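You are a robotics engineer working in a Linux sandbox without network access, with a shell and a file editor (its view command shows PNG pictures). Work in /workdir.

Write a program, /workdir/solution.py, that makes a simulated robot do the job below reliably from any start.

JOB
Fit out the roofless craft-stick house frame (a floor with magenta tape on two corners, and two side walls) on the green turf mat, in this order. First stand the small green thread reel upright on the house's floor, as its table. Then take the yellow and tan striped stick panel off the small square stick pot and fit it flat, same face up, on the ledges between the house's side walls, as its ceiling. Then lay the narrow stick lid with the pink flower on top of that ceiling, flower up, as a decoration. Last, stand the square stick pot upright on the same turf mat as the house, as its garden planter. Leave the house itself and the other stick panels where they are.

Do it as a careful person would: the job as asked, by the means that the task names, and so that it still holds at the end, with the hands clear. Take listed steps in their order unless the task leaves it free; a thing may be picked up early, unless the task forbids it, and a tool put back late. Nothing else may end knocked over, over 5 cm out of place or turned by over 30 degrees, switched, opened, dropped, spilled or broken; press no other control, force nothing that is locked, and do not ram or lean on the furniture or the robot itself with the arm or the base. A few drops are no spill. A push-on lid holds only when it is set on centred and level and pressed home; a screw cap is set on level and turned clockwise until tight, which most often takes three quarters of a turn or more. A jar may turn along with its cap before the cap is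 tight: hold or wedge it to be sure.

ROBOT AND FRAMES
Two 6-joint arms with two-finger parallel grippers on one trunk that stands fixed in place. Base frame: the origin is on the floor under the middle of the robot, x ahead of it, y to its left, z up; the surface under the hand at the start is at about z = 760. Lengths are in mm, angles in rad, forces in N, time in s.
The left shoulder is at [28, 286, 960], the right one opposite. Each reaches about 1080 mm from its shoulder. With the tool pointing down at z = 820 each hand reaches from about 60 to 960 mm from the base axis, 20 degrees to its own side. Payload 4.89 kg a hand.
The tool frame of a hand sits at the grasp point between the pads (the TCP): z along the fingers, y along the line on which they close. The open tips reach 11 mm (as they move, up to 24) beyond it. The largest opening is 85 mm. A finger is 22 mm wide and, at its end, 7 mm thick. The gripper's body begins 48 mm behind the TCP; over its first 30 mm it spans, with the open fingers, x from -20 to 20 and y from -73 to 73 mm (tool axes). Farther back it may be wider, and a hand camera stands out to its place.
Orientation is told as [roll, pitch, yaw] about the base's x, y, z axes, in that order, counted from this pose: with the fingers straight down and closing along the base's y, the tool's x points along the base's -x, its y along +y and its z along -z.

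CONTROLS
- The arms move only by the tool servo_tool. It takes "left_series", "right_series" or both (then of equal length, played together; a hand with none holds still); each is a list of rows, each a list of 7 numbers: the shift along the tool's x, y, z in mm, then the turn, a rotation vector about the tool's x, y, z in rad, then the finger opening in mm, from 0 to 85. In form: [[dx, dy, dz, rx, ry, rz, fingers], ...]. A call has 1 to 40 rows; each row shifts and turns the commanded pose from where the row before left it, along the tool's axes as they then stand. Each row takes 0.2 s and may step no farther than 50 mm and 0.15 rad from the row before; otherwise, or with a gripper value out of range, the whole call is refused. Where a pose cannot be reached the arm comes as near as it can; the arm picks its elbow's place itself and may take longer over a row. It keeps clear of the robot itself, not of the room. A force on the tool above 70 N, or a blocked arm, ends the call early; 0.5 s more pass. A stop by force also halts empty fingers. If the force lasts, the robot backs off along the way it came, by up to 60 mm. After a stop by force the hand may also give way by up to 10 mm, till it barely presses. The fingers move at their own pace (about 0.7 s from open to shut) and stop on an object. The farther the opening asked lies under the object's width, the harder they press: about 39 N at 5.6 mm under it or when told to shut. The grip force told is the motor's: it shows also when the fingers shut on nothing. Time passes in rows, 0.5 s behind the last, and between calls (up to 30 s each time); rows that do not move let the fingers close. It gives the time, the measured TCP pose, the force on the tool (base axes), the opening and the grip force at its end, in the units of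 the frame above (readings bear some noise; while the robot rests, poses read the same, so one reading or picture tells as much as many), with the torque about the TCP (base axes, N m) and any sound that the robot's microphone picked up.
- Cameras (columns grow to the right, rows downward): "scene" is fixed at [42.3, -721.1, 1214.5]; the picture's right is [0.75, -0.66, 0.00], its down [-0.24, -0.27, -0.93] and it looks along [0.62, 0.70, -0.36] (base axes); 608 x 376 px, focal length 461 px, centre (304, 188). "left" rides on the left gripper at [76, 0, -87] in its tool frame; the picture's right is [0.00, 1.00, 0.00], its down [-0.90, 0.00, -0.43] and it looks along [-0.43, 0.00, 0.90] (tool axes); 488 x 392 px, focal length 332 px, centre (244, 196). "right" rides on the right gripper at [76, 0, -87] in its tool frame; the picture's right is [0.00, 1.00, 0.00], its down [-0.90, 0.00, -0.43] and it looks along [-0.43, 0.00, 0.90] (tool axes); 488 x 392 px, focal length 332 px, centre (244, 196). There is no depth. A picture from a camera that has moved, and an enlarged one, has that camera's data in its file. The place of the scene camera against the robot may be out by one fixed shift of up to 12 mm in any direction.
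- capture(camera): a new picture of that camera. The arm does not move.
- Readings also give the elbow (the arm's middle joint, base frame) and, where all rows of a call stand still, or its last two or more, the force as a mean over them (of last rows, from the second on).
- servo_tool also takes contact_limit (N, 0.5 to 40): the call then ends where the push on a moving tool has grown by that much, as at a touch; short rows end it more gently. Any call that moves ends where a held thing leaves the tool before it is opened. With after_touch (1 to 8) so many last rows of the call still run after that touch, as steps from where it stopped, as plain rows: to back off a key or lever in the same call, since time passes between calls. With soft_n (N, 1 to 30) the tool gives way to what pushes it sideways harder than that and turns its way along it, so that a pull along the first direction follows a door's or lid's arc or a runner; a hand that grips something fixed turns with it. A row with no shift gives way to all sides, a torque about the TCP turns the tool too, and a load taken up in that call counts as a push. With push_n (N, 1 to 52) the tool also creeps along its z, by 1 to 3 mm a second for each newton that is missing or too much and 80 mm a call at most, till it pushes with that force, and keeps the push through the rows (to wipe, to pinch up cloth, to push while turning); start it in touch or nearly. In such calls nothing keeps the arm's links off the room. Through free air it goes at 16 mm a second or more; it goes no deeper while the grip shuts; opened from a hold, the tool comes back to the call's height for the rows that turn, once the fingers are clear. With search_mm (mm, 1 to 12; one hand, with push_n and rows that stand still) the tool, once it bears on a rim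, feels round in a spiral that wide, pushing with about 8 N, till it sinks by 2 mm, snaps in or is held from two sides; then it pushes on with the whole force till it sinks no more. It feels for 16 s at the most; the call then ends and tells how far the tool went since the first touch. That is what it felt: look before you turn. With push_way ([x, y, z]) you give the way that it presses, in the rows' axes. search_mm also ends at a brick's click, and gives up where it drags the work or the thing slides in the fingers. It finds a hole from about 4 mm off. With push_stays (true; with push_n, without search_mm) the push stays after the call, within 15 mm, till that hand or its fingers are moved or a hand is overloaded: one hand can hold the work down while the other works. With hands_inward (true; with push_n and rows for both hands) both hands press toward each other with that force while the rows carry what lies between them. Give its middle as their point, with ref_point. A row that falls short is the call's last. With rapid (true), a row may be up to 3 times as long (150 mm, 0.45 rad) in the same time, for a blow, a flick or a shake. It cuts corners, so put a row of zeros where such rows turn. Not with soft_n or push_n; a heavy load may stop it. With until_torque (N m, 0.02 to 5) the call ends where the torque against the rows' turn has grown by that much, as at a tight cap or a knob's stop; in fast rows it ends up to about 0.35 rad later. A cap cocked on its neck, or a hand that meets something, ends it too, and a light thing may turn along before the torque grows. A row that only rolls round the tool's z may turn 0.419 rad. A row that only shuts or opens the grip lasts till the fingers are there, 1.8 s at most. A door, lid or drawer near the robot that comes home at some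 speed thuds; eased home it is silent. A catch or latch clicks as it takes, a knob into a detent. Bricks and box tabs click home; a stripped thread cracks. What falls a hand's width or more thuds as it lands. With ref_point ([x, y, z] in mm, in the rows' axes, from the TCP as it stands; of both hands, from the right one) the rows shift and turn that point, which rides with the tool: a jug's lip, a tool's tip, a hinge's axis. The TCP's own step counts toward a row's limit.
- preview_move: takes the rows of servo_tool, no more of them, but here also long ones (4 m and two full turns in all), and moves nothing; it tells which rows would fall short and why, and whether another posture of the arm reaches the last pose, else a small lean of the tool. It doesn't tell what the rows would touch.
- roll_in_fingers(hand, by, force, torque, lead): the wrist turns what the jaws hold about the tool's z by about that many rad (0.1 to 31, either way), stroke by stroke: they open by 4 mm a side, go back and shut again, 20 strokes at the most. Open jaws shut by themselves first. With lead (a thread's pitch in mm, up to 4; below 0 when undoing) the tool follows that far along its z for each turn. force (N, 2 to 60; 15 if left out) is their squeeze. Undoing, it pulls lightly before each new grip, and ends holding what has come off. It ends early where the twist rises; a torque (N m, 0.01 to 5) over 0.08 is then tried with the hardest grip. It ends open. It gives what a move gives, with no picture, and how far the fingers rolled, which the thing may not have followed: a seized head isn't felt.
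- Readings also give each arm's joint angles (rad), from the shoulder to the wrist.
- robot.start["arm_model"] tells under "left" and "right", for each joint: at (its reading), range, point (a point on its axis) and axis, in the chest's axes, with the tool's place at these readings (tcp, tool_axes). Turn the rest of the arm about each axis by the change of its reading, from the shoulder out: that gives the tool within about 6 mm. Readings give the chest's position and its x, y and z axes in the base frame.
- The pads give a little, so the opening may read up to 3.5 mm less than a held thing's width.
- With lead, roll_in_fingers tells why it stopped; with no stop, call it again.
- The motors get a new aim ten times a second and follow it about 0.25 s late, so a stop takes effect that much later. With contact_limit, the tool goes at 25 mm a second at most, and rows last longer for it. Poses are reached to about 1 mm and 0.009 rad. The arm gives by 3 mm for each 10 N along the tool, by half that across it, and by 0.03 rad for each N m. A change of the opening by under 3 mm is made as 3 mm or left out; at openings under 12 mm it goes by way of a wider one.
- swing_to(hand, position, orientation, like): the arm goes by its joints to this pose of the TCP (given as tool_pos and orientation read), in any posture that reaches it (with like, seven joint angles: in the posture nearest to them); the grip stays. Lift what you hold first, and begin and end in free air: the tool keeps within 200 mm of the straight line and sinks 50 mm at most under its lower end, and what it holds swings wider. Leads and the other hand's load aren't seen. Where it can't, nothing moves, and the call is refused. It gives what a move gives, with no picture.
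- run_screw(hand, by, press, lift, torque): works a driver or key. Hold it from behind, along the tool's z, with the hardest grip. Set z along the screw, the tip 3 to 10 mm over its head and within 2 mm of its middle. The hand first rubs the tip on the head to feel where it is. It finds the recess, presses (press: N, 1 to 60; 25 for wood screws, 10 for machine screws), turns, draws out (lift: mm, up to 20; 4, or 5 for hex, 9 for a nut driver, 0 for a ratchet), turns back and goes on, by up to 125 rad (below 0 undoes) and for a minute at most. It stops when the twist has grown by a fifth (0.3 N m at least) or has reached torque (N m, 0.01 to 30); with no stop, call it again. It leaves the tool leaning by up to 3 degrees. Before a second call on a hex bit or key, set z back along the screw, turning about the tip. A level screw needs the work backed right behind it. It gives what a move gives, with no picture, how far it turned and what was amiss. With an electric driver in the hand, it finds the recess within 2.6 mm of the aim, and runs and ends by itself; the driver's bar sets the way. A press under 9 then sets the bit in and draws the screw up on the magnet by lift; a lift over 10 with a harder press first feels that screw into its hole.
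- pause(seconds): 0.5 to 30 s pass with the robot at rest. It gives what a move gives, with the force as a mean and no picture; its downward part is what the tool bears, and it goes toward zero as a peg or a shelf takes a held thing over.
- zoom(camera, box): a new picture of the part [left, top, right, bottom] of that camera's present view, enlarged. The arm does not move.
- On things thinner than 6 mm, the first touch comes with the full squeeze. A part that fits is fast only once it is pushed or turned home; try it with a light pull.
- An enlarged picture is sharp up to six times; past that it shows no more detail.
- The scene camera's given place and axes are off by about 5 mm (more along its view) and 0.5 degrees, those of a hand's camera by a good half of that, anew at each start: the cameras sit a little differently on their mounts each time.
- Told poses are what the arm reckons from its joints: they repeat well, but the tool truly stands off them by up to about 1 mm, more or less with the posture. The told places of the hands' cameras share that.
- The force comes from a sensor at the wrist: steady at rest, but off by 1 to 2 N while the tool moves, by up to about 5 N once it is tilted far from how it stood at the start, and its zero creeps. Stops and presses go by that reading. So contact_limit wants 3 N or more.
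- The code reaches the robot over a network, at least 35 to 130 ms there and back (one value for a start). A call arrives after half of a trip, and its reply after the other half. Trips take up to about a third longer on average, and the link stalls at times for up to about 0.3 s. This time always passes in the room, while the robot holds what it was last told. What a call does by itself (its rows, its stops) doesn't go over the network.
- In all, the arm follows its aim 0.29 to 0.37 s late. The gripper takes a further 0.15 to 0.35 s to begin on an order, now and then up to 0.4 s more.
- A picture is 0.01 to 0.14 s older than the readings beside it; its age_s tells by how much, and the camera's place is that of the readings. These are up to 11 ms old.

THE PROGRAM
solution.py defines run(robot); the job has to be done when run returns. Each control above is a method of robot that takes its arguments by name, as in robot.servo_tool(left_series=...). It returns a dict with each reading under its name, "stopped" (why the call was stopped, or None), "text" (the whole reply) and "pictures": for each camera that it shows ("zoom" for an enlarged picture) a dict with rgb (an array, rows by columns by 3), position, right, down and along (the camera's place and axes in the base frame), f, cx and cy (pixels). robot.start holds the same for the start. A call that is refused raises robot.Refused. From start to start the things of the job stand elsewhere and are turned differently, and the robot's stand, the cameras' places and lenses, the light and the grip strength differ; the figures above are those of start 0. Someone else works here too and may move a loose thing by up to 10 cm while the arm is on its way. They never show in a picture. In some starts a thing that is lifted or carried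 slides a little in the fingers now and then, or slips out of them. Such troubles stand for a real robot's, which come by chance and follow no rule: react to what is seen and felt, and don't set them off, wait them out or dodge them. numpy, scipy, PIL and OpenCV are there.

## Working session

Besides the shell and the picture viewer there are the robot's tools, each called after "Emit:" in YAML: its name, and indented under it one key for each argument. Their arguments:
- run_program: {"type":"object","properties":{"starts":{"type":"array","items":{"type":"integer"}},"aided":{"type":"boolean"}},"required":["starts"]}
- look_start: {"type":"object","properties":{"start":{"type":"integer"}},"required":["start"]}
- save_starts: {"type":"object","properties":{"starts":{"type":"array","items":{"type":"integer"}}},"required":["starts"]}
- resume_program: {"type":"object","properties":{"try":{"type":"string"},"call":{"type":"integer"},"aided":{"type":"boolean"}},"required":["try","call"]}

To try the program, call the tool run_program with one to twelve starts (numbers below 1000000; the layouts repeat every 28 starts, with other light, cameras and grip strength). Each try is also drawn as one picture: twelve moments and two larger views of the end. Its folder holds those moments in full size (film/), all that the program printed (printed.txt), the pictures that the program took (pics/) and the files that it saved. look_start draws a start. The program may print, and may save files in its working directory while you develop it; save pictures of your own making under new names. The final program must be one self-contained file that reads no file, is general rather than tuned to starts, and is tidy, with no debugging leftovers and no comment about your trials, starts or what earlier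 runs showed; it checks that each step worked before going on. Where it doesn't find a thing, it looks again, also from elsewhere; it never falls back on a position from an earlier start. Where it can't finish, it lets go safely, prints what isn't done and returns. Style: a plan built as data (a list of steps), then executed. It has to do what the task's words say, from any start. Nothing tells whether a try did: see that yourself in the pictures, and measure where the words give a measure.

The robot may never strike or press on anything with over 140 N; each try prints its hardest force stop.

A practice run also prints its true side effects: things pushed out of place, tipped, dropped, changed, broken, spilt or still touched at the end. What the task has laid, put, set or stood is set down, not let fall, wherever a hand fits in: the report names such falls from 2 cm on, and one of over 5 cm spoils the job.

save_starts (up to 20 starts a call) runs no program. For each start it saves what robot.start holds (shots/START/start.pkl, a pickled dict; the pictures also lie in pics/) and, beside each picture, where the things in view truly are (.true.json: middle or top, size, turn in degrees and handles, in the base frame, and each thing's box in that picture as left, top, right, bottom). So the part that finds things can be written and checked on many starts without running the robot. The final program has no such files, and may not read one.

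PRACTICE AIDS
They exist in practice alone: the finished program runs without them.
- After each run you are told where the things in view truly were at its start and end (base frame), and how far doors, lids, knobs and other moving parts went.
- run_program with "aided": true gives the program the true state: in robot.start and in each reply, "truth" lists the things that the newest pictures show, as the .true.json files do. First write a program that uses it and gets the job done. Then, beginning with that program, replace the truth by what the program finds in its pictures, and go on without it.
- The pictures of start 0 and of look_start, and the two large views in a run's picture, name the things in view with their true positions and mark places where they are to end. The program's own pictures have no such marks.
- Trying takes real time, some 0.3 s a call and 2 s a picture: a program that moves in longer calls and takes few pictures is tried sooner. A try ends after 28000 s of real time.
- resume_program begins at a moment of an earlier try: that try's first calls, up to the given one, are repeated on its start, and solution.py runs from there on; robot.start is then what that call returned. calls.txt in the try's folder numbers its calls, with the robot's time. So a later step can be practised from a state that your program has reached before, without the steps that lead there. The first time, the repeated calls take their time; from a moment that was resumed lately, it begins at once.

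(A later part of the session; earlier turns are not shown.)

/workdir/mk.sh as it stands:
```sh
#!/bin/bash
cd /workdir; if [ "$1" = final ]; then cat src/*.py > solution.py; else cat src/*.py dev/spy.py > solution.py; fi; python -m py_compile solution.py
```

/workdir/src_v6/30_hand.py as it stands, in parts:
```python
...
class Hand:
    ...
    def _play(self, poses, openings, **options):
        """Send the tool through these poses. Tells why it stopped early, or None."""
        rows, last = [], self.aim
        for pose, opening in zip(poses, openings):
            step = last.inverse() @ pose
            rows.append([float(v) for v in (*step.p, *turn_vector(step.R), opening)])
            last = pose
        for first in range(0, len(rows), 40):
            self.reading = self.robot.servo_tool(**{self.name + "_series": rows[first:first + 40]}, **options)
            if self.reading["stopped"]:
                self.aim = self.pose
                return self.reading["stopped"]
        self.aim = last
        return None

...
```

Emit:
run_program:
  starts: [100,101,102,103,104,105,106,107,108,109,110,111]

```text
start 100: the program ran to its end; ended at 206 s after 130 calls; force stops 0; side effects: none; picture: runs/039_start100/film.png
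truly, at the start (base frame, mm): green thread reel middle [494.0, 170.0, 770.0], turned -147.0 degrees; house frame floor top [895.0, 38.0, 857.0], turned -86.0 degrees; striped stick panel middle [602.0, 180.0, 807.0], turned -90.0 degrees; house frame ledges top [895.0, 38.0, 928.0], turned -86.0 degrees; flower lid middle [603.0, -365.0, 773.0], turned 87.0 degrees; top of the striped panel top [602.0, 180.0, 809.0], turned -90.0 degrees; square stick pot middle [601.0, 180.0, 783.0], turned -90.0 degrees; green turf mat middle [878.0, 13.0, 833.0], turned -90.0 degrees; roof panel middle [972.0, -191.0, 895.0], turned -109.0 degrees; braided stick pot middle [854.0, 393.0, 887.0], turned -90.0 degrees; pen stand with a star middle [759.0, 342.0, 802.0], turned -114.0 degrees; maroon bottle cap middle [600.0, -80.0, 766.0], turned -90.0 degrees; pink-lined stick pot middle [915.0, 373.0, 883.0], turned -90.0 degrees; olive lattice basket middle [890.0, 345.0, 857.0], turned -122.0 degrees; white tape liner middle [785.0, -293.0, 832.0], its own corners [[791.0, -269.0, 831.0], [749.0, -342.0, 829.0], [768.0, -327.0, 831.0], [827.0, -255.0, 837.0]], 100% lying open; small brown stand middle [894.0, 337.0, 797.0], turned -122.0 degrees
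truly, at the end (base frame, mm): green thread reel middle [873.0, 36.0, 867.0], turned -123.0 degrees; house frame floor top [895.0, 38.0, 857.0], turned -86.0 degrees; striped stick panel middle [896.0, 37.0, 930.0], turned -85.0 degrees; house frame ledges top [895.0, 38.0, 928.0], turned -86.0 degrees; flower lid middle [897.0, 34.0, 945.0], turned 11.0 degrees; top of the striped panel top [896.0, 37.0, 932.0], turned -85.0 degrees; square stick pot middle [794.0, 126.0, 860.0], turned -92.0 degrees; green turf mat middle [878.0, 13.0, 833.0], turned -90.0 degrees; roof panel middle [972.0, -191.0, 895.0], turned -109.0 degrees; purple tape piece middle [519.0, -651.0, 764.0], turned -95.0 degrees; purple tape piece middle [521.0, -677.0, 764.0], turned -86.0 degrees; tape board middle [550.0, -690.0, 761.0], turned -90.0 degrees; purple tape piece middle [518.0, -703.0, 764.0], turned -92.0 degrees; wood chip middle [660.0, -620.0, 761.0], turned -70.0 degrees; purple tape piece middle [520.0, -729.0, 764.0], turned -83.0 degrees; round jute trivet middle [762.0, -492.0, 763.0], turned -90.0 degrees
truly, parts that move: bead box lid turns from 0 (shut) to 150 (open) degrees: -0 at the start, -0 to -0 on the way, -0 at the end
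All four things are in their places.

start 101: the program ran to its end; ended at 250 s after 152 calls; force stops 0; side effects: none; picture: runs/039_start101/film.png
truly, at the start (base frame, mm): green thread reel middle [554.0, -36.0, 770.0], turned 3.0 degrees; house frame floor top [945.0, 88.0, 857.0], turned -85.0 degrees; striped stick panel middle [652.0, 230.0, 807.0], turned -90.0 degrees; house frame ledges top [945.0, 88.0, 928.0], turned -85.0 degrees; flower lid middle [614.0, -320.0, 773.0], turned -43.0 degrees; top of the striped panel top [652.0, 230.0, 809.0], turned -90.0 degrees; square stick pot middle [651.0, 230.0, 783.0], turned -90.0 degrees; green turf mat middle [928.0, 63.0, 833.0], turned -90.0 degrees; roof panel middle [1022.0, -141.0, 895.0], turned -109.0 degrees; pen stand with a star middle [809.0, 392.0, 802.0], turned -114.0 degrees; maroon bottle cap middle [650.0, -30.0, 766.0], turned -90.0 degrees; braided stick pot middle [903.0, 443.0, 887.0], turned -90.0 degrees; white tape liner middle [835.0, -243.0, 832.0], its own corners [[841.0, -219.0, 831.0], [799.0, -292.0, 829.0], [818.0, -277.0, 831.0], [877.0, -205.0, 837.0]], 100% lying open
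truly, at the end (base frame, mm): green thread reel middle [921.0, 87.0, 867.0], turned 27.0 degrees; house frame floor top [945.0, 88.0, 857.0], turned -85.0 degrees; striped stick panel middle [944.0, 86.0, 931.0], turned -86.0 degrees; house frame ledges top [945.0, 88.0, 928.0], turned -85.0 degrees; flower lid middle [945.0, 84.0, 946.0], turned 11.0 degrees; top of the striped panel top [944.0, 86.0, 933.0], turned -86.0 degrees; square stick pot middle [840.0, 182.0, 860.0], turned 5.0 degrees; green turf mat middle [928.0, 63.0, 833.0], turned -90.0 degrees; roof panel middle [1022.0, -141.0, 895.0], turned -109.0 degrees; purple tape piece middle [569.0, -601.0, 764.0], turned -95.0 degrees; purple tape piece middle [571.0, -627.0, 764.0], turned -86.0 degrees; purple tape piece middle [568.0, -653.0, 764.0], turned -92.0 degrees; tape board middle [600.0, -640.0, 761.0], turned -90.0 degrees; purple tape piece middle [570.0, -679.0, 764.0], turned -83.0 degrees; wood chip middle [465.0, -725.0, 761.0], turned -30.0 degrees; wood chip middle [710.0, -570.0, 761.0], turned -70.0 degrees
truly, parts that move: bead box lid turns from 0 (shut) to 150 (open) degrees: -0 at the start, -0 to -0 on the way, -0 at the end
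Could not stand the pot on the turf mat: the pot is no longer where it was seen
All four things are in their places.

start 102: the program ran to its end; ended at 207 s after 124 calls; force stops 0; side effects: none; picture: runs/039_start102/film.png
truly, at the start (base frame, mm): green thread reel middle [519.0, -135.0, 770.0], turned 72.0 degrees; house frame floor top [895.0, -12.0, 857.0], turned -85.0 degrees; striped stick panel middle [602.0, 130.0, 807.0], turned -90.0 degrees; house frame ledges top [895.0, -12.0, 928.0], turned -85.0 degrees; flower lid middle [564.0, -257.0, 773.0], turned -93.0 degrees; top of the striped panel top [602.0, 130.0, 809.0], turned -90.0 degrees; square stick pot middle [601.0, 130.0, 783.0], turned -90.0 degrees; green turf mat middle [878.0, -37.0, 833.0], turned -90.0 degrees; roof panel middle [972.0, -241.0, 895.0], turned -109.0 degrees; maroon bottle cap middle [600.0, -130.0, 766.0], turned -90.0 degrees; white tape liner middle [785.0, -343.0, 832.0], its own corners [[791.0, -319.0, 831.0], [749.0, -392.0, 829.0], [768.0, -377.0, 831.0], [827.0, -305.0, 837.0]], 100% lying open; white tape liner middle [837.0, -267.0, 838.0], its own corners [[837.0, -233.0, 837.0], [820.0, -296.0, 836.0], [842.0, -279.0, 838.0], [843.0, -232.0, 838.0]], 100% lying open; white tape liner middle [821.0, -309.0, 834.0], its own corners [[791.0, -272.0, 834.0], [841.0, -351.0, 830.0], [851.0, -346.0, 833.0], [815.0, -284.0, 839.0]], 100% lying open; craft stick middle [852.0, -241.0, 838.0], turned -81.0 degrees; craft stick middle [860.0, -164.0, 841.0], turned -132.0 degrees; craft stick middle [855.0, -252.0, 840.0], turned -168.0 degrees
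truly, at the end (base frame, mm): green thread reel middle [868.0, -13.0, 867.0], turned 110.0 degrees; house frame floor top [895.0, -12.0, 857.0], turned -86.0 degrees; striped stick panel middle [894.0, -13.0, 930.0], turned -85.0 degrees; house frame ledges top [895.0, -12.0, 928.0], turned -86.0 degrees; flower lid middle [894.0, -15.0, 945.0], turned 11.0 degrees; top of the striped panel top [894.0, -13.0, 932.0], turned -85.0 degrees; square stick pot middle [792.0, 81.0, 860.0], turned 6.0 degrees; green turf mat middle [878.0, -37.0, 833.0], turned -90.0 degrees; roof panel middle [972.0, -241.0, 895.0], turned -109.0 degrees; purple tape piece middle [519.0, -701.0, 764.0], turned -95.0 degrees; purple tape piece middle [521.0, -727.0, 764.0], turned -86.0 degrees; tape board middle [550.0, -740.0, 761.0], turned -90.0 degrees; wood chip middle [660.0, -670.0, 761.0], turned -70.0 degrees; purple tape piece middle [518.0, -753.0, 764.0], turned -92.0 degrees; purple tape piece middle [520.0, -779.0, 764.0], turned -83.0 degrees; round jute trivet middle [762.0, -542.0, 763.0], turned -90.0 degrees
truly, parts that move: bead box lid turns from 0 (shut) to 150 (open) degrees: -0 at the start, -0 to -0 on the way, -0 at the end
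All four things are in their places.

start 103: the program ran to its end; ended at 219 s after 134 calls; force stops 0; side effects: none; picture: runs/039_start103/film.png
truly, at the start (base frame, mm): green thread reel middle [530.0, 233.0, 770.0], turned 8.0 degrees; house frame floor top [895.0, 38.0, 857.0], turned -86.0 degrees; striped stick panel middle [602.0, 180.0, 807.0], turned -90.0 degrees; house frame ledges top [895.0, 38.0, 928.0], turned -86.0 degrees; flower lid middle [536.0, -271.0, 773.0], turned -41.0 degrees; top of the striped panel top [602.0, 180.0, 809.0], turned -90.0 degrees; square stick pot middle [601.0, 180.0, 783.0], turned -90.0 degrees; green turf mat middle [878.0, 13.0, 833.0], turned -90.0 degrees; roof panel middle [972.0, -191.0, 895.0], turned -109.0 degrees; white tape liner middle [785.0, -293.0, 832.0], its own corners [[791.0, -269.0, 831.0], [749.0, -342.0, 829.0], [768.0, -327.0, 831.0], [827.0, -255.0, 837.0]], 100% lying open; white tape liner middle [821.0, -259.0, 834.0], its own corners [[791.0, -222.0, 834.0], [841.0, -301.0, 830.0], [851.0, -296.0, 833.0], [815.0, -234.0, 839.0]], 100% lying open; white tape liner middle [837.0, -218.0, 838.0], its own corners [[837.0, -184.0, 837.0], [820.0, -246.0, 836.0], [842.0, -229.0, 838.0], [843.0, -182.0, 838.0]], 100% lying open; craft stick middle [852.0, -191.0, 838.0], turned -81.0 degrees; craft stick middle [855.0, -202.0, 840.0], turned -168.0 degrees; craft stick middle [845.0, -241.0, 831.0], turned -40.0 degrees; wood chip middle [760.0, -20.0, 838.0], turned -115.0 degrees
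truly, at the end (base frame, mm): green thread reel middle [872.0, 37.0, 867.0], turned 23.0 degrees; house frame floor top [895.0, 38.0, 857.0], turned -86.0 degrees; striped stick panel middle [897.0, 38.0, 930.0], turned -85.0 degrees; house frame ledges top [895.0, 38.0, 928.0], turned -86.0 degrees; flower lid middle [898.0, 35.0, 945.0], turned 11.0 degrees; top of the striped panel top [897.0, 38.0, 932.0], turned -85.0 degrees; square stick pot middle [792.0, 126.0, 860.0], turned -93.0 degrees; green turf mat middle [878.0, 13.0, 833.0], turned -90.0 degrees; roof panel middle [972.0, -191.0, 895.0], turned -109.0 degrees; purple tape piece middle [519.0, -651.0, 764.0], turned -95.0 degrees; purple tape piece middle [521.0, -677.0, 764.0], turned -86.0 degrees; tape board middle [550.0, -690.0, 761.0], turned -90.0 degrees; purple tape piece middle [518.0, -703.0, 764.0], turned -92.0 degrees; wood chip middle [625.0, -655.0, 761.0], turned -140.0 degrees; wood chip middle [660.0, -620.0, 761.0], turned -70.0 degrees; purple tape piece middle [520.0, -729.0, 764.0], turned -83.0 degrees
truly, parts that move: bead box lid turns from 0 (shut) to 150 (open) degrees: -0 at the start, -0 to -0 on the way, -0 at the end
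All four things are in their places.

start 104: the program ran to its end; ended at 412 s after 225 calls; force stops 0; side effects: none; picture: runs/039_start104/film.png
truly, at the start (base frame, mm): green thread reel middle [499.0, -70.0, 770.0], turned 71.0 degrees; house frame floor top [895.0, 38.0, 857.0], turned -86.0 degrees; striped stick panel middle [602.0, 180.0, 807.0], turned -90.0 degrees; house frame ledges top [895.0, 38.0, 928.0], turned -86.0 degrees; flower lid middle [595.0, -340.0, 773.0], turned 124.0 degrees; top of the striped panel top [602.0, 180.0, 809.0], turned -90.0 degrees; square stick pot middle [601.0, 180.0, 783.0], turned -90.0 degrees; green turf mat middle [878.0, 13.0, 833.0], turned -90.0 degrees; roof panel middle [972.0, -191.0, 895.0], turned -109.0 degrees; maroon bottle cap middle [600.0, -80.0, 766.0], turned -90.0 degrees; pen stand with a star middle [759.0, 342.0, 802.0], turned -114.0 degrees; braided stick pot middle [854.0, 393.0, 887.0], turned -90.0 degrees; white tape liner middle [785.0, -293.0, 832.0], its own corners [[791.0, -269.0, 831.0], [749.0, -342.0, 829.0], [768.0, -327.0, 831.0], [827.0, -255.0, 837.0]], 100% lying open; white tape liner middle [821.0, -259.0, 834.0], its own corners [[791.0, -222.0, 834.0], [841.0, -301.0, 830.0], [851.0, -296.0, 833.0], [815.0, -234.0, 839.0]], 100% lying open; white tape liner middle [837.0, -218.0, 838.0], its own corners [[837.0, -184.0, 837.0], [820.0, -246.0, 836.0], [842.0, -229.0, 838.0], [843.0, -182.0, 838.0]], 100% lying open; skewer panel middle [897.0, 157.0, 840.0], turned -83.0 degrees
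truly, at the end (base frame, mm): green thread reel middle [873.0, 38.0, 867.0], turned 139.0 degrees; house frame floor top [895.0, 38.0, 857.0], turned -86.0 degrees; striped stick panel middle [895.0, 38.0, 930.0], turned -85.0 degrees; house frame ledges top [895.0, 38.0, 928.0], turned -86.0 degrees; flower lid middle [897.0, 37.0, 945.0], turned 11.0 degrees; top of the striped panel top [895.0, 38.0, 932.0], turned -85.0 degrees; square stick pot middle [796.0, 132.0, 860.0], turned 5.0 degrees; green turf mat middle [878.0, 13.0, 833.0], turned -90.0 degrees; roof panel middle [972.0, -191.0, 895.0], turned -109.0 degrees; purple tape piece middle [519.0, -651.0, 764.0], turned -95.0 degrees; purple tape piece middle [521.0, -677.0, 764.0], turned -86.0 degrees; tape board middle [550.0, -690.0, 761.0], turned -90.0 degrees; purple tape piece middle [518.0, -703.0, 764.0], turned -92.0 degrees; wood chip middle [660.0, -620.0, 761.0], turned -70.0 degrees; purple tape piece middle [520.0, -729.0, 764.0], turned -83.0 degrees; round jute trivet middle [762.0, -492.0, 763.0], turned -90.0 degrees
truly, parts that move: bead box lid turns from 0 (shut) to 150 (open) degrees: -0 at the start, -0 to -0 on the way, -0 at the end
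Could not lay the lid on the ceiling: the right hand did not get where it was sent (stopped in row 2 (right hand): the held thing left the tool; the commanded pose is now the measured one)
Could not lay the lid on the ceiling: the right hand did not get where it was sent (stopped in row 34 (right hand): the held thing left the tool; the commanded pose is now the measured one)
All four things are in their places.

start 105: the program ran to its end; ended at 216 s after 124 calls; force stops 0; side effects: none; picture: runs/039_start105/film.png
truly, at the start (base frame, mm): green thread reel middle [527.0, 178.0, 770.0], turned 97.0 degrees; house frame floor top [895.0, 38.0, 857.0], turned -86.0 degrees; striped stick panel middle [602.0, 180.0, 807.0], turned -90.0 degrees; house frame ledges top [895.0, 38.0, 928.0], turned -86.0 degrees; flower lid middle [469.0, -35.0, 773.0], turned -48.0 degrees; top of the striped panel top [602.0, 180.0, 809.0], turned -90.0 degrees; square stick pot middle [601.0, 180.0, 783.0], turned -90.0 degrees; green turf mat middle [878.0, 13.0, 833.0], turned -90.0 degrees; roof panel middle [972.0, -191.0, 895.0], turned -109.0 degrees; braided stick pot middle [854.0, 393.0, 887.0], turned -90.0 degrees; pen stand with a star middle [759.0, 342.0, 802.0], turned -114.0 degrees; olive lattice basket middle [890.0, 345.0, 857.0], turned -122.0 degrees; pink-lined stick pot middle [915.0, 373.0, 883.0], turned -90.0 degrees; small brown stand middle [894.0, 337.0, 797.0], turned -122.0 degrees; stick stand with bows middle [935.0, 312.0, 896.0], turned -90.0 degrees; pink tin middle [842.0, 540.0, 830.0], turned -90.0 degrees
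truly, at the end (base frame, mm): green thread reel middle [873.0, 37.0, 867.0], turned 106.0 degrees; house frame floor top [895.0, 38.0, 857.0], turned -86.0 degrees; striped stick panel middle [895.0, 36.0, 931.0], turned -86.0 degrees; house frame ledges top [895.0, 38.0, 928.0], turned -86.0 degrees; flower lid middle [894.0, 32.0, 946.0], turned 10.0 degrees; top of the striped panel top [895.0, 36.0, 933.0], turned -86.0 degrees; square stick pot middle [790.0, 128.0, 860.0], turned 5.0 degrees; green turf mat middle [878.0, 13.0, 833.0], turned -90.0 degrees; roof panel middle [972.0, -191.0, 895.0], turned -109.0 degrees; purple tape piece middle [519.0, -651.0, 764.0], turned -95.0 degrees; purple tape piece middle [521.0, -677.0, 764.0], turned -86.0 degrees; tape board middle [550.0, -690.0, 761.0], turned -90.0 degrees; purple tape piece middle [518.0, -703.0, 764.0], turned -92.0 degrees; wood chip middle [660.0, -620.0, 761.0], turned -70.0 degrees; purple tape piece middle [520.0, -729.0, 764.0], turned -83.0 degrees; round jute trivet middle [762.0, -492.0, 763.0], turned -90.0 degrees
truly, parts that move: bead box lid turns from 0 (shut) to 150 (open) degrees: -0 at the start, -0 to -0 on the way, -0 at the end
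All four things are in their places.

start 106: the program ran to its end; ended at 400 s after 241 calls; force stops 0; side effects: woven panel was pushed out of place; picture: runs/039_start106/film.png
truly, at the start (base frame, mm): green thread reel middle [491.0, 132.0, 770.0], turned -33.0 degrees; house frame floor top [895.0, 38.0, 857.0], turned -86.0 degrees; striped stick panel middle [602.0, 180.0, 807.0], turned -90.0 degrees; house frame ledges top [895.0, 38.0, 928.0], turned -86.0 degrees; flower lid middle [498.0, -125.0, 773.0], turned 97.0 degrees; top of the striped panel top [602.0, 180.0, 809.0], turned -90.0 degrees; square stick pot middle [601.0, 180.0, 783.0], turned -90.0 degrees; green turf mat middle [878.0, 13.0, 833.0], turned -90.0 degrees; roof panel middle [972.0, -191.0, 895.0], turned -109.0 degrees; braided stick pot middle [854.0, 393.0, 887.0], turned -90.0 degrees; maroon bottle cap middle [600.0, -80.0, 766.0], turned -90.0 degrees; pen stand with a star middle [759.0, 342.0, 802.0], turned -114.0 degrees; pink-lined stick pot middle [915.0, 373.0, 883.0], turned -90.0 degrees; olive lattice basket middle [890.0, 345.0, 857.0], turned -122.0 degrees; white tape liner middle [785.0, -293.0, 832.0], its own corners [[791.0, -269.0, 831.0], [749.0, -342.0, 829.0], [768.0, -327.0, 831.0], [827.0, -255.0, 837.0]], 100% lying open; white tape liner middle [837.0, -218.0, 838.0], its own corners [[837.0, -184.0, 837.0], [820.0, -246.0, 836.0], [842.0, -229.0, 838.0], [843.0, -182.0, 838.0]], 100% lying open
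truly, at the end (base frame, mm): green thread reel middle [873.0, 35.0, 867.0], turned -9.0 degrees; house frame floor top [895.0, 38.0, 857.0], turned -86.0 degrees; striped stick panel middle [892.0, 37.0, 930.0], turned -85.0 degrees; house frame ledges top [895.0, 38.0, 928.0], turned -86.0 degrees; flower lid middle [892.0, 34.0, 945.0], turned 12.0 degrees; top of the striped panel top [892.0, 37.0, 932.0], turned -85.0 degrees; square stick pot middle [792.0, 128.0, 860.0], turned -175.0 degrees; green turf mat middle [878.0, 13.0, 833.0], turned -90.0 degrees; roof panel middle [972.0, -191.0, 895.0], turned -109.0 degrees; purple tape piece middle [519.0, -651.0, 764.0], turned -95.0 degrees; purple tape piece middle [521.0, -677.0, 764.0], turned -86.0 degrees; tape board middle [550.0, -690.0, 761.0], turned -90.0 degrees; purple tape piece middle [518.0, -703.0, 764.0], turned -92.0 degrees; wood chip middle [660.0, -620.0, 761.0], turned -70.0 degrees; purple tape piece middle [520.0, -729.0, 764.0], turned -83.0 degrees; round jute trivet middle [762.0, -492.0, 763.0], turned -90.0 degrees
truly, parts that move: bead box lid turns from 0 (shut) to 150 (open) degrees: -0 at the start, -0 to -0 on the way, -0 at the end
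Could not stand the pot on the turf mat: the left hand did not get where it was sent (stopped in row 1 (left hand): the held thing left the tool; the commanded pose is now the measured one)
Could not stand the pot on the turf mat: the left hand did not get where it was sent (stopped in row 6 (left hand): the held thing left the tool; the commanded pose is now the measured one)
All four things are in their places.

start 107: the program ran to its end; ended at 396 s after 210 calls; force stops 0; side effects: none; picture: runs/039_start107/film.png
truly, at the start (base frame, mm): green thread reel middle [634.0, -46.0, 770.0], turned -105.0 degrees; house frame floor top [945.0, -12.0, 857.0], turned -85.0 degrees; striped stick panel middle [652.0, 130.0, 807.0], turned -90.0 degrees; house frame ledges top [945.0, -12.0, 928.0], turned -85.0 degrees; flower lid middle [511.0, -134.0, 773.0], turned 135.0 degrees; top of the striped panel top [652.0, 130.0, 809.0], turned -90.0 degrees; square stick pot middle [651.0, 130.0, 783.0], turned -90.0 degrees; green turf mat middle [928.0, -37.0, 833.0], turned -90.0 degrees; roof panel middle [1022.0, -241.0, 895.0], turned -109.0 degrees; maroon bottle cap middle [650.0, -130.0, 766.0], turned -90.0 degrees; pen stand with a star middle [809.0, 292.0, 802.0], turned -114.0 degrees; braided stick pot middle [903.0, 343.0, 887.0], turned -90.0 degrees
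truly, at the end (base frame, mm): green thread reel middle [920.0, -13.0, 867.0], turned -143.0 degrees; house frame floor top [945.0, -12.0, 857.0], turned -85.0 degrees; striped stick panel middle [944.0, -12.0, 930.0], turned -86.0 degrees; house frame ledges top [945.0, -12.0, 928.0], turned -85.0 degrees; flower lid middle [944.0, -15.0, 945.0], turned 10.0 degrees; top of the striped panel top [944.0, -12.0, 932.0], turned -86.0 degrees; square stick pot middle [843.0, 74.0, 860.0], turned 5.0 degrees; green turf mat middle [928.0, -37.0, 833.0], turned -90.0 degrees; roof panel middle [1022.0, -241.0, 895.0], turned -109.0 degrees; purple tape piece middle [569.0, -701.0, 764.0], turned -95.0 degrees; purple tape piece middle [571.0, -727.0, 764.0], turned -86.0 degrees; purple tape piece middle [568.0, -753.0, 764.0], turned -92.0 degrees; tape board middle [600.0, -740.0, 761.0], turned -90.0 degrees; purple tape piece middle [570.0, -779.0, 764.0], turned -83.0 degrees; wood chip middle [710.0, -670.0, 761.0], turned -70.0 degrees; round jute trivet middle [812.0, -542.0, 763.0], turned -90.0 degrees
truly, parts that move: bead box lid turns from 0 (shut) to 150 (open) degrees: -0 at the start, -0 to -0 on the way, -0 at the end
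Could not stand the reel on the house's floor: the reel is no longer where it was seen
All four things are in their places.

start 108: the program ran to its end; ended at 417 s after 248 calls; force stops 0; side effects: none; picture: runs/039_start108/film.png
truly, at the start (base frame, mm): green thread reel middle [624.0, 214.0, 770.0], turned 128.0 degrees; house frame floor top [895.0, -12.0, 857.0], turned -86.0 degrees; striped stick panel middle [602.0, 130.0, 807.0], turned -90.0 degrees; flower lid middle [399.0, -264.0, 773.0], turned -180.0 degrees; top of the striped panel top [602.0, 130.0, 809.0], turned -90.0 degrees; square stick pot middle [601.0, 130.0, 783.0], turned -90.0 degrees; green turf mat middle [878.0, -37.0, 833.0], turned -90.0 degrees; roof panel middle [972.0, -241.0, 895.0], turned -109.0 degrees; white tape liner middle [785.0, -343.0, 832.0], its own corners [[791.0, -319.0, 831.0], [749.0, -392.0, 829.0], [768.0, -377.0, 831.0], [827.0, -305.0, 837.0]], 100% lying open; white tape liner middle [821.0, -309.0, 834.0], its own corners [[791.0, -272.0, 834.0], [841.0, -351.0, 830.0], [851.0, -346.0, 833.0], [814.0, -284.0, 839.0]], 100% lying open; white tape liner middle [837.0, -268.0, 838.0], its own corners [[837.0, -234.0, 837.0], [820.0, -296.0, 836.0], [842.0, -279.0, 838.0], [843.0, -232.0, 838.0]], 100% lying open; craft stick middle [852.0, -241.0, 838.0], turned -81.0 degrees; craft stick middle [855.0, -252.0, 840.0], turned -168.0 degrees; craft stick middle [845.0, -291.0, 831.0], turned -40.0 degrees; white tape liner middle [838.0, -344.0, 831.0], its own corners [[834.0, -336.0, 831.0], [816.0, -362.0, 831.0], [865.0, -342.0, 832.0], [866.0, -332.0, 830.0]], 100% lying open; craft stick middle [868.0, -263.0,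 838.0], turned -137.0 degrees
truly, at the end (base frame, mm): green thread reel middle [871.0, -14.0, 867.0], turned -157.0 degrees; house frame floor top [895.0, -12.0, 857.0], turned -86.0 degrees; striped stick panel middle [895.0, -13.0, 930.0], turned -86.0 degrees; flower lid middle [892.0, -15.0, 945.0], turned 13.0 degrees; square stick pot middle [791.0, 78.0, 860.0], turned -92.0 degrees; green turf mat middle [878.0, -37.0, 833.0], turned -90.0 degrees; roof panel middle [972.0, -241.0, 895.0], turned -109.0 degrees; purple tape piece middle [519.0, -701.0, 764.0], turned -95.0 degrees; purple tape piece middle [521.0, -727.0, 764.0], turned -86.0 degrees; tape board middle [550.0, -740.0, 761.0], turned -90.0 degrees; wood chip middle [660.0, -670.0, 761.0], turned -70.0 degrees; wood chip middle [625.0, -705.0, 761.0], turned -140.0 degrees; purple tape piece middle [518.0, -753.0, 764.0], turned -92.0 degrees; purple tape piece middle [520.0, -779.0, 764.0], turned -83.0 degrees; round jute trivet middle [762.0, -542.0, 763.0], turned -90.0 degrees; white tape liner middle [785.0, -343.0, 832.0], its own corners [[791.0, -319.0, 831.0], [749.0, -392.0, 829.0], [768.0, -377.0, 831.0], [827.0, -305.0, 837.0]], 100% lying open
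truly, parts that move: bead box lid turns from 0 (shut) to 150 (open) degrees: -0 at the start, -0 to -0 on the way, -0 at the end
Could not lay the lid on the ceiling: the right hand did not get where it was sent (stopped in row 12 (right hand): the held thing left the tool; the commanded pose is now the measured one)
Could not lay the lid on the ceiling: the right hand did not get where it was sent (stopped in row 2 (right hand): the held thing left the tool; the commanded pose is now the measured one)
Could not lay the lid on the ceiling: the right hand did not get where it was sent (stopped in row 2 (right hand): the held thing left the tool; the commanded pose is now the measured one)
Could not stand the pot on the turf mat: the left hand did not get where it was sent (stopped in row 1 (left hand): the held thing left the tool; the commanded pose is now the measured one)
All four things are in their places.

start 109: the program ran to its end; ended at 381 s after 219 calls; force stops 0; side effects: none; picture: runs/039_start109/film.png
truly, at the start (base frame, mm): green thread reel middle [415.0, 120.0, 770.0], turned -34.0 degrees; house frame floor top [845.0, 88.0, 857.0], turned -85.0 degrees; striped stick panel middle [552.0, 230.0, 807.0], turned -90.0 degrees; house frame ledges top [845.0, 88.0, 928.0], turned -85.0 degrees; flower lid middle [398.0, -41.0, 773.0], turned 63.0 degrees; top of the striped panel top [552.0, 230.0, 809.0], turned -90.0 degrees; square stick pot middle [551.0, 230.0, 783.0], turned -90.0 degrees; green turf mat middle [828.0, 63.0, 833.0], turned -90.0 degrees; roof panel middle [922.0, -141.0, 895.0], turned -109.0 degrees; maroon bottle cap middle [550.0, -30.0, 766.0], turned -90.0 degrees; white tape liner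 middle [735.0, -243.0, 832.0], its own corners [[741.0, -219.0, 831.0], [699.0, -292.0, 829.0], [718.0, -277.0, 831.0], [777.0, -205.0, 837.0]], 100% lying open; white tape liner middle [787.0, -167.0, 838.0], its own corners [[787.0, -133.0, 837.0], [770.0, -196.0, 836.0], [792.0, -179.0, 838.0], [793.0, -132.0, 838.0]], 100% lying open; white tape liner middle [771.0, -209.0, 834.0], its own corners [[741.0, -172.0, 834.0], [791.0, -251.0, 830.0], [801.0, -246.0, 833.0], [765.0, -184.0, 839.0]], 100% lying open; craft stick middle [802.0, -141.0, 838.0], turned -81.0 degrees; craft stick middle [805.0, -152.0, 840.0], turned -168.0 degrees; craft stick middle [810.0, -64.0, 841.0], turned -132.0 degrees
truly, at the end (base frame, mm): green thread reel middle [826.0, 86.0, 867.0], turned -103.0 degrees; house frame floor top [845.0, 88.0, 857.0], turned -85.0 degrees; striped stick panel middle [845.0, 89.0, 930.0], turned -85.0 degrees; house frame ledges top [845.0, 88.0, 928.0], turned -85.0 degrees; flower lid middle [845.0, 85.0, 945.0], turned 11.0 degrees; top of the striped panel top [845.0, 89.0, 932.0], turned -85.0 degrees; square stick pot middle [745.0, 177.0, 860.0], turned 5.0 degrees; green turf mat middle [828.0, 63.0, 833.0], turned -90.0 degrees; roof panel middle [922.0, -141.0, 895.0], turned -109.0 degrees; purple tape piece middle [469.0, -601.0, 764.0], turned -95.0 degrees; purple tape piece middle [471.0, -627.0, 764.0], turned -86.0 degrees; tape board middle [500.0, -640.0, 761.0], turned -90.0 degrees; wood chip middle [575.0, -605.0, 761.0], turned -140.0 degrees; purple tape piece middle [468.0, -653.0, 764.0], turned -92.0 degrees; wood chip middle [610.0, -570.0, 761.0], turned -70.0 degrees; purple tape piece middle [470.0, -679.0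, 764.0], turned -83.0 degrees
truly, parts that move: bead box lid turns from 0 (shut) to 150 (open) degrees: -0 at the start, -0 to -0 on the way, -0 at the end
Could not stand the reel on the house's floor: the reel is no longer where it was seen
Could not stand the reel on the house's floor: the right hand did not get where it was sent (stopped in row 4 (right hand): the held thing left the tool; the commanded pose is now the measured one)
Could not stand the reel on the house's floor: the left hand did not get where it was sent (stopped in row 3 (left hand): the held thing left the tool; the commanded pose is now the measured one)
All four things are in their places.

start 110: the program ran to its end; ended at 207 s after 124 calls; force stops 0; side effects: none; picture: runs/039_start110/film.png
truly, at the start (base frame, mm): green thread reel middle [548.0, 12.0, 770.0], turned 161.0 degrees; house frame floor top [895.0, 38.0, 857.0], turned -86.0 degrees; striped stick panel middle [602.0, 180.0, 807.0], turned -90.0 degrees; house frame ledges top [895.0, 38.0, 928.0], turned -86.0 degrees; flower lid middle [485.0, -376.0, 773.0], turned -122.0 degrees; top of the striped panel top [602.0, 180.0, 809.0], turned -90.0 degrees; square stick pot middle [601.0, 180.0, 783.0], turned -90.0 degrees; green turf mat middle [878.0, 13.0, 833.0], turned -90.0 degrees; roof panel middle [972.0, -191.0, 895.0], turned -109.0 degrees; white tape liner middle [785.0, -293.0, 832.0], its own corners [[791.0, -269.0, 831.0], [749.0, -342.0, 829.0], [768.0, -327.0, 831.0], [827.0, -255.0, 837.0]], 100% lying open; pen stand with a star middle [759.0, 342.0, 802.0], turned -114.0 degrees; braided stick pot middle [854.0, 393.0, 887.0], turned -90.0 degrees; white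 tape liner middle [821.0, -259.0, 834.0], its own corners [[791.0, -222.0, 834.0], [841.0, -301.0, 830.0], [851.0, -296.0, 833.0], [815.0, -234.0, 839.0]], 100% lying open; maroon bottle cap middle [600.0, -80.0, 766.0], turned -90.0 degrees; white tape liner middle [837.0, -218.0, 838.0], its own corners [[837.0, -184.0, 837.0], [820.0, -246.0, 836.0], [842.0, -229.0, 838.0], [843.0, -182.0, 838.0]], 100% lying open; craft stick middle [852.0, -191.0, 838.0], turned -81.0 degrees
truly, at the end (base frame, mm): green thread reel middle [873.0, 37.0, 867.0], turned -175.0 degrees; house frame floor top [895.0, 38.0, 857.0], turned -86.0 degrees; striped stick panel middle [898.0, 38.0, 930.0], turned -85.0 degrees; house frame ledges top [895.0, 38.0, 928.0], turned -86.0 degrees; flower lid middle [898.0, 35.0, 945.0], turned 10.0 degrees; top of the striped panel top [898.0, 38.0, 932.0], turned -85.0 degrees; square stick pot middle [792.0, 126.0, 860.0], turned -92.0 degrees; green turf mat middle [878.0, 13.0, 833.0], turned -90.0 degrees; roof panel middle [972.0, -191.0, 895.0], turned -109.0 degrees; purple tape piece middle [519.0, -651.0, 764.0], turned -95.0 degrees; purple tape piece middle [521.0, -677.0, 764.0], turned -86.0 degrees; tape board middle [550.0, -690.0, 761.0], turned -90.0 degrees; purple tape piece middle [518.0, -703.0, 764.0], turned -92.0 degrees; wood chip middle [660.0, -620.0, 761.0], turned -70.0 degrees; purple tape piece middle [520.0, -729.0, 764.0], turned -83.0 degrees; round jute trivet middle [762.0, -492.0, 763.0], turned -90.0 degrees
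truly, parts that move: bead box lid turns from 0 (shut) to 150 (open) degrees: -0 at the start, -0 to -0 on the way, -0 at the end
All four things are in their places.

start 111: the program ran to its end; ended at 532 s after 297 calls; force stops 0; side effects: none; picture: runs/039_start111/film.png
truly, at the start (base frame, mm): green thread reel middle [431.0, 25.0, 770.0], turned 13.0 degrees; house frame floor top [895.0, 38.0, 857.0], turned -86.0 degrees; striped stick panel middle [602.0, 180.0, 807.0], turned -90.0 degrees; house frame ledges top [895.0, 38.0, 928.0], turned -86.0 degrees; flower lid middle [564.0, -404.0, 773.0], turned 144.0 degrees; top of the striped panel top [602.0, 180.0, 809.0], turned -90.0 degrees; square stick pot middle [601.0, 180.0, 783.0], turned -90.0 degrees; green turf mat middle [878.0, 13.0, 833.0], turned -90.0 degrees; roof panel middle [972.0, -191.0, 895.0], turned -109.0 degrees; braided stick pot middle [854.0, 393.0, 887.0], turned -90.0 degrees; pen stand with a star middle [759.0, 342.0, 802.0], turned -114.0 degrees; white tape liner middle [785.0, -293.0, 832.0], its own corners [[791.0, -269.0, 831.0], [749.0, -342.0, 829.0], [768.0, -327.0, 831.0], [827.0, -255.0, 837.0]], 100% lying open; white tape liner middle [821.0, -259.0, 834.0], its own corners [[791.0, -222.0, 834.0], [841.0, -301.0, 830.0], [851.0, -296.0, 833.0], [815.0, -234.0, 839.0]], 100% lying open; olive lattice basket middle [890.0, 345.0, 857.0], turned -122.0 degrees; white tape liner middle [837.0, -218.0, 838.0], its own corners [[837.0, -184.0, 837.0], [820.0, -246.0, 836.0], [842.0, -229.0, 838.0], [843.0, -182.0, 838.0]], 100% lying open; pink-lined stick pot middle [915.0, 373.0, 883.0], turned -90.0 degrees
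truly, at the end (base frame, mm): green thread reel middle [872.0, 35.0, 867.0], turned 109.0 degrees; house frame floor top [895.0, 38.0, 857.0], turned -86.0 degrees; striped stick panel middle [897.0, 38.0, 930.0], turned -85.0 degrees; house frame ledges top [895.0, 38.0, 928.0], turned -86.0 degrees; flower lid middle [897.0, 37.0, 945.0], turned 11.0 degrees; top of the striped panel top [897.0, 38.0, 932.0], turned -85.0 degrees; square stick pot middle [792.0, 127.0, 860.0], turned -92.0 degrees; green turf mat middle [878.0, 13.0, 833.0], turned -90.0 degrees; roof panel middle [972.0, -191.0, 895.0], turned -109.0 degrees; purple tape piece middle [519.0, -651.0, 764.0], turned -95.0 degrees; purple tape piece middle [521.0, -677.0, 764.0], turned -86.0 degrees; tape board middle [550.0, -690.0, 761.0], turned -90.0 degrees; purple tape piece middle [518.0, -703.0, 764.0], turned -92.0 degrees; wood chip middle [625.0, -655.0, 761.0], turned -140.0 degrees; wood chip middle [660.0, -620.0, 761.0], turned -70.0 degrees; purple tape piece middle [520.0, -729.0, 764.0], turned -83.0 degrees
truly, parts that move: bead box lid turns from 0 (shut) to 150 (open) degrees: -0 at the start, -0 to -0 on the way, -0 at the end
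Could not lay the lid on the ceiling: the right hand did not get where it was sent (stopped in row 16 (right hand): the held thing left the tool; the commanded pose is now the measured one)
Could not lay the lid on the ceiling: the right hand did not get where it was sent (stopped in row 2 (right hand): the held thing left the tool; the commanded pose is now the measured one)
Could not lay the lid on the ceiling: the right hand did not get where it was sent (stopped in row 5 (right hand): the held thing left the tool; the commanded pose is now the measured one)
Could not lay the lid on the ceiling: the upturned lid is no longer where it was seen
Could not lay the lid on the ceiling: the upturned lid is no longer where it was seen
Could not lay the lid on the ceiling: the upturned lid is no longer where it was seen
Could not lay the lid on the ceiling: the left hand did not get where it was sent (stopped in row 3 (left hand): the held thing left the tool; the commanded pose is now the measured one)
All four things are in their places.
```

```bash
cd /workdir && ./mk.sh && ls runs/039_start106/pics | tail -30 | tr '\n' ' '; tail -75 runs/039_start106/calls.txt | tr '\n' ';' | sed 's/servo_tool/st/g'
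```

```text
218_left.json 218_left.png 221_left.json 221_left.png 223_left.json 223_left.png 226_left.json 226_left.png 239_right.json 239_right.png 241_right.json 241_right.png 243_left.json 243_left.png 245_left.json 245_left.png 248_left.json 248_left.png 252_zoom.json 252_zoom.png 255_left.json 255_left.png 258_left.json 258_left.png 260_left.json 260_left.png 262_left.json 262_left.png 277_zoom.json 277_zoom.png 167 282.4 s st;168 282.4 s capture;169 284.0 s st;170 284.1 s capture;171 286.7 s st;172 286.8 s capture;173 289.2 s st;174 289.3 s capture;175 291.5 s st;176 293.6 s st;177 293.6 s capture;178 300.1 s st;179 305.1 s st;180 306.1 s st;181 306.2 s zoom;182 308.5 s st;183 312.6 s st;184 315.9 s st;185 316.0 s capture;186 318.1 s st;187 319.0 s st;188 319.0 s capture;189 320.9 s st;190 320.9 s capture;191 324.1 s st;192 324.2 s capture;193 327.6 s st;194 329.7 s st;195 330.6 s st;196 333.5 s st;197 335.0 s st;198 337.2 s st;199 338.7 s pause;200 340.4 s st;201 341.9 s st;202 345.2 s st;203 348.1 s st;204 348.1 s capture;205 349.9 s st;206 349.9 s capture;207 352.5 s st;208 352.6 s capture;209 354.2 s st;210 354.2 s capture;211 356.4 s st;212 358.3 s st;213 358.4 s capture;214 362.6 s st;215 363.6 s st;216 363.7 s zoom;217 365.1 s st;218 366.6 s st;219 366.6 s capture;220 368.6 s st;221 369.4 s st;222 369.5 s capture;223 371.4 s st;224 371.4 s capture;225 374.4 s st;226 374.5 s capture;227 378.0 s st;228 378.9 s st;229 379.9 s st;230 381.6 s st;231 382.5 s st;232 384.0 s st;233 385.9 s st;234 387.0 s st;235 390.7 s st;236 392.2 s st;237 393.8 s st;238 395.1 s st;239 396.4 s st;240 396.4 s zoom;241 399.9 s st;
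```

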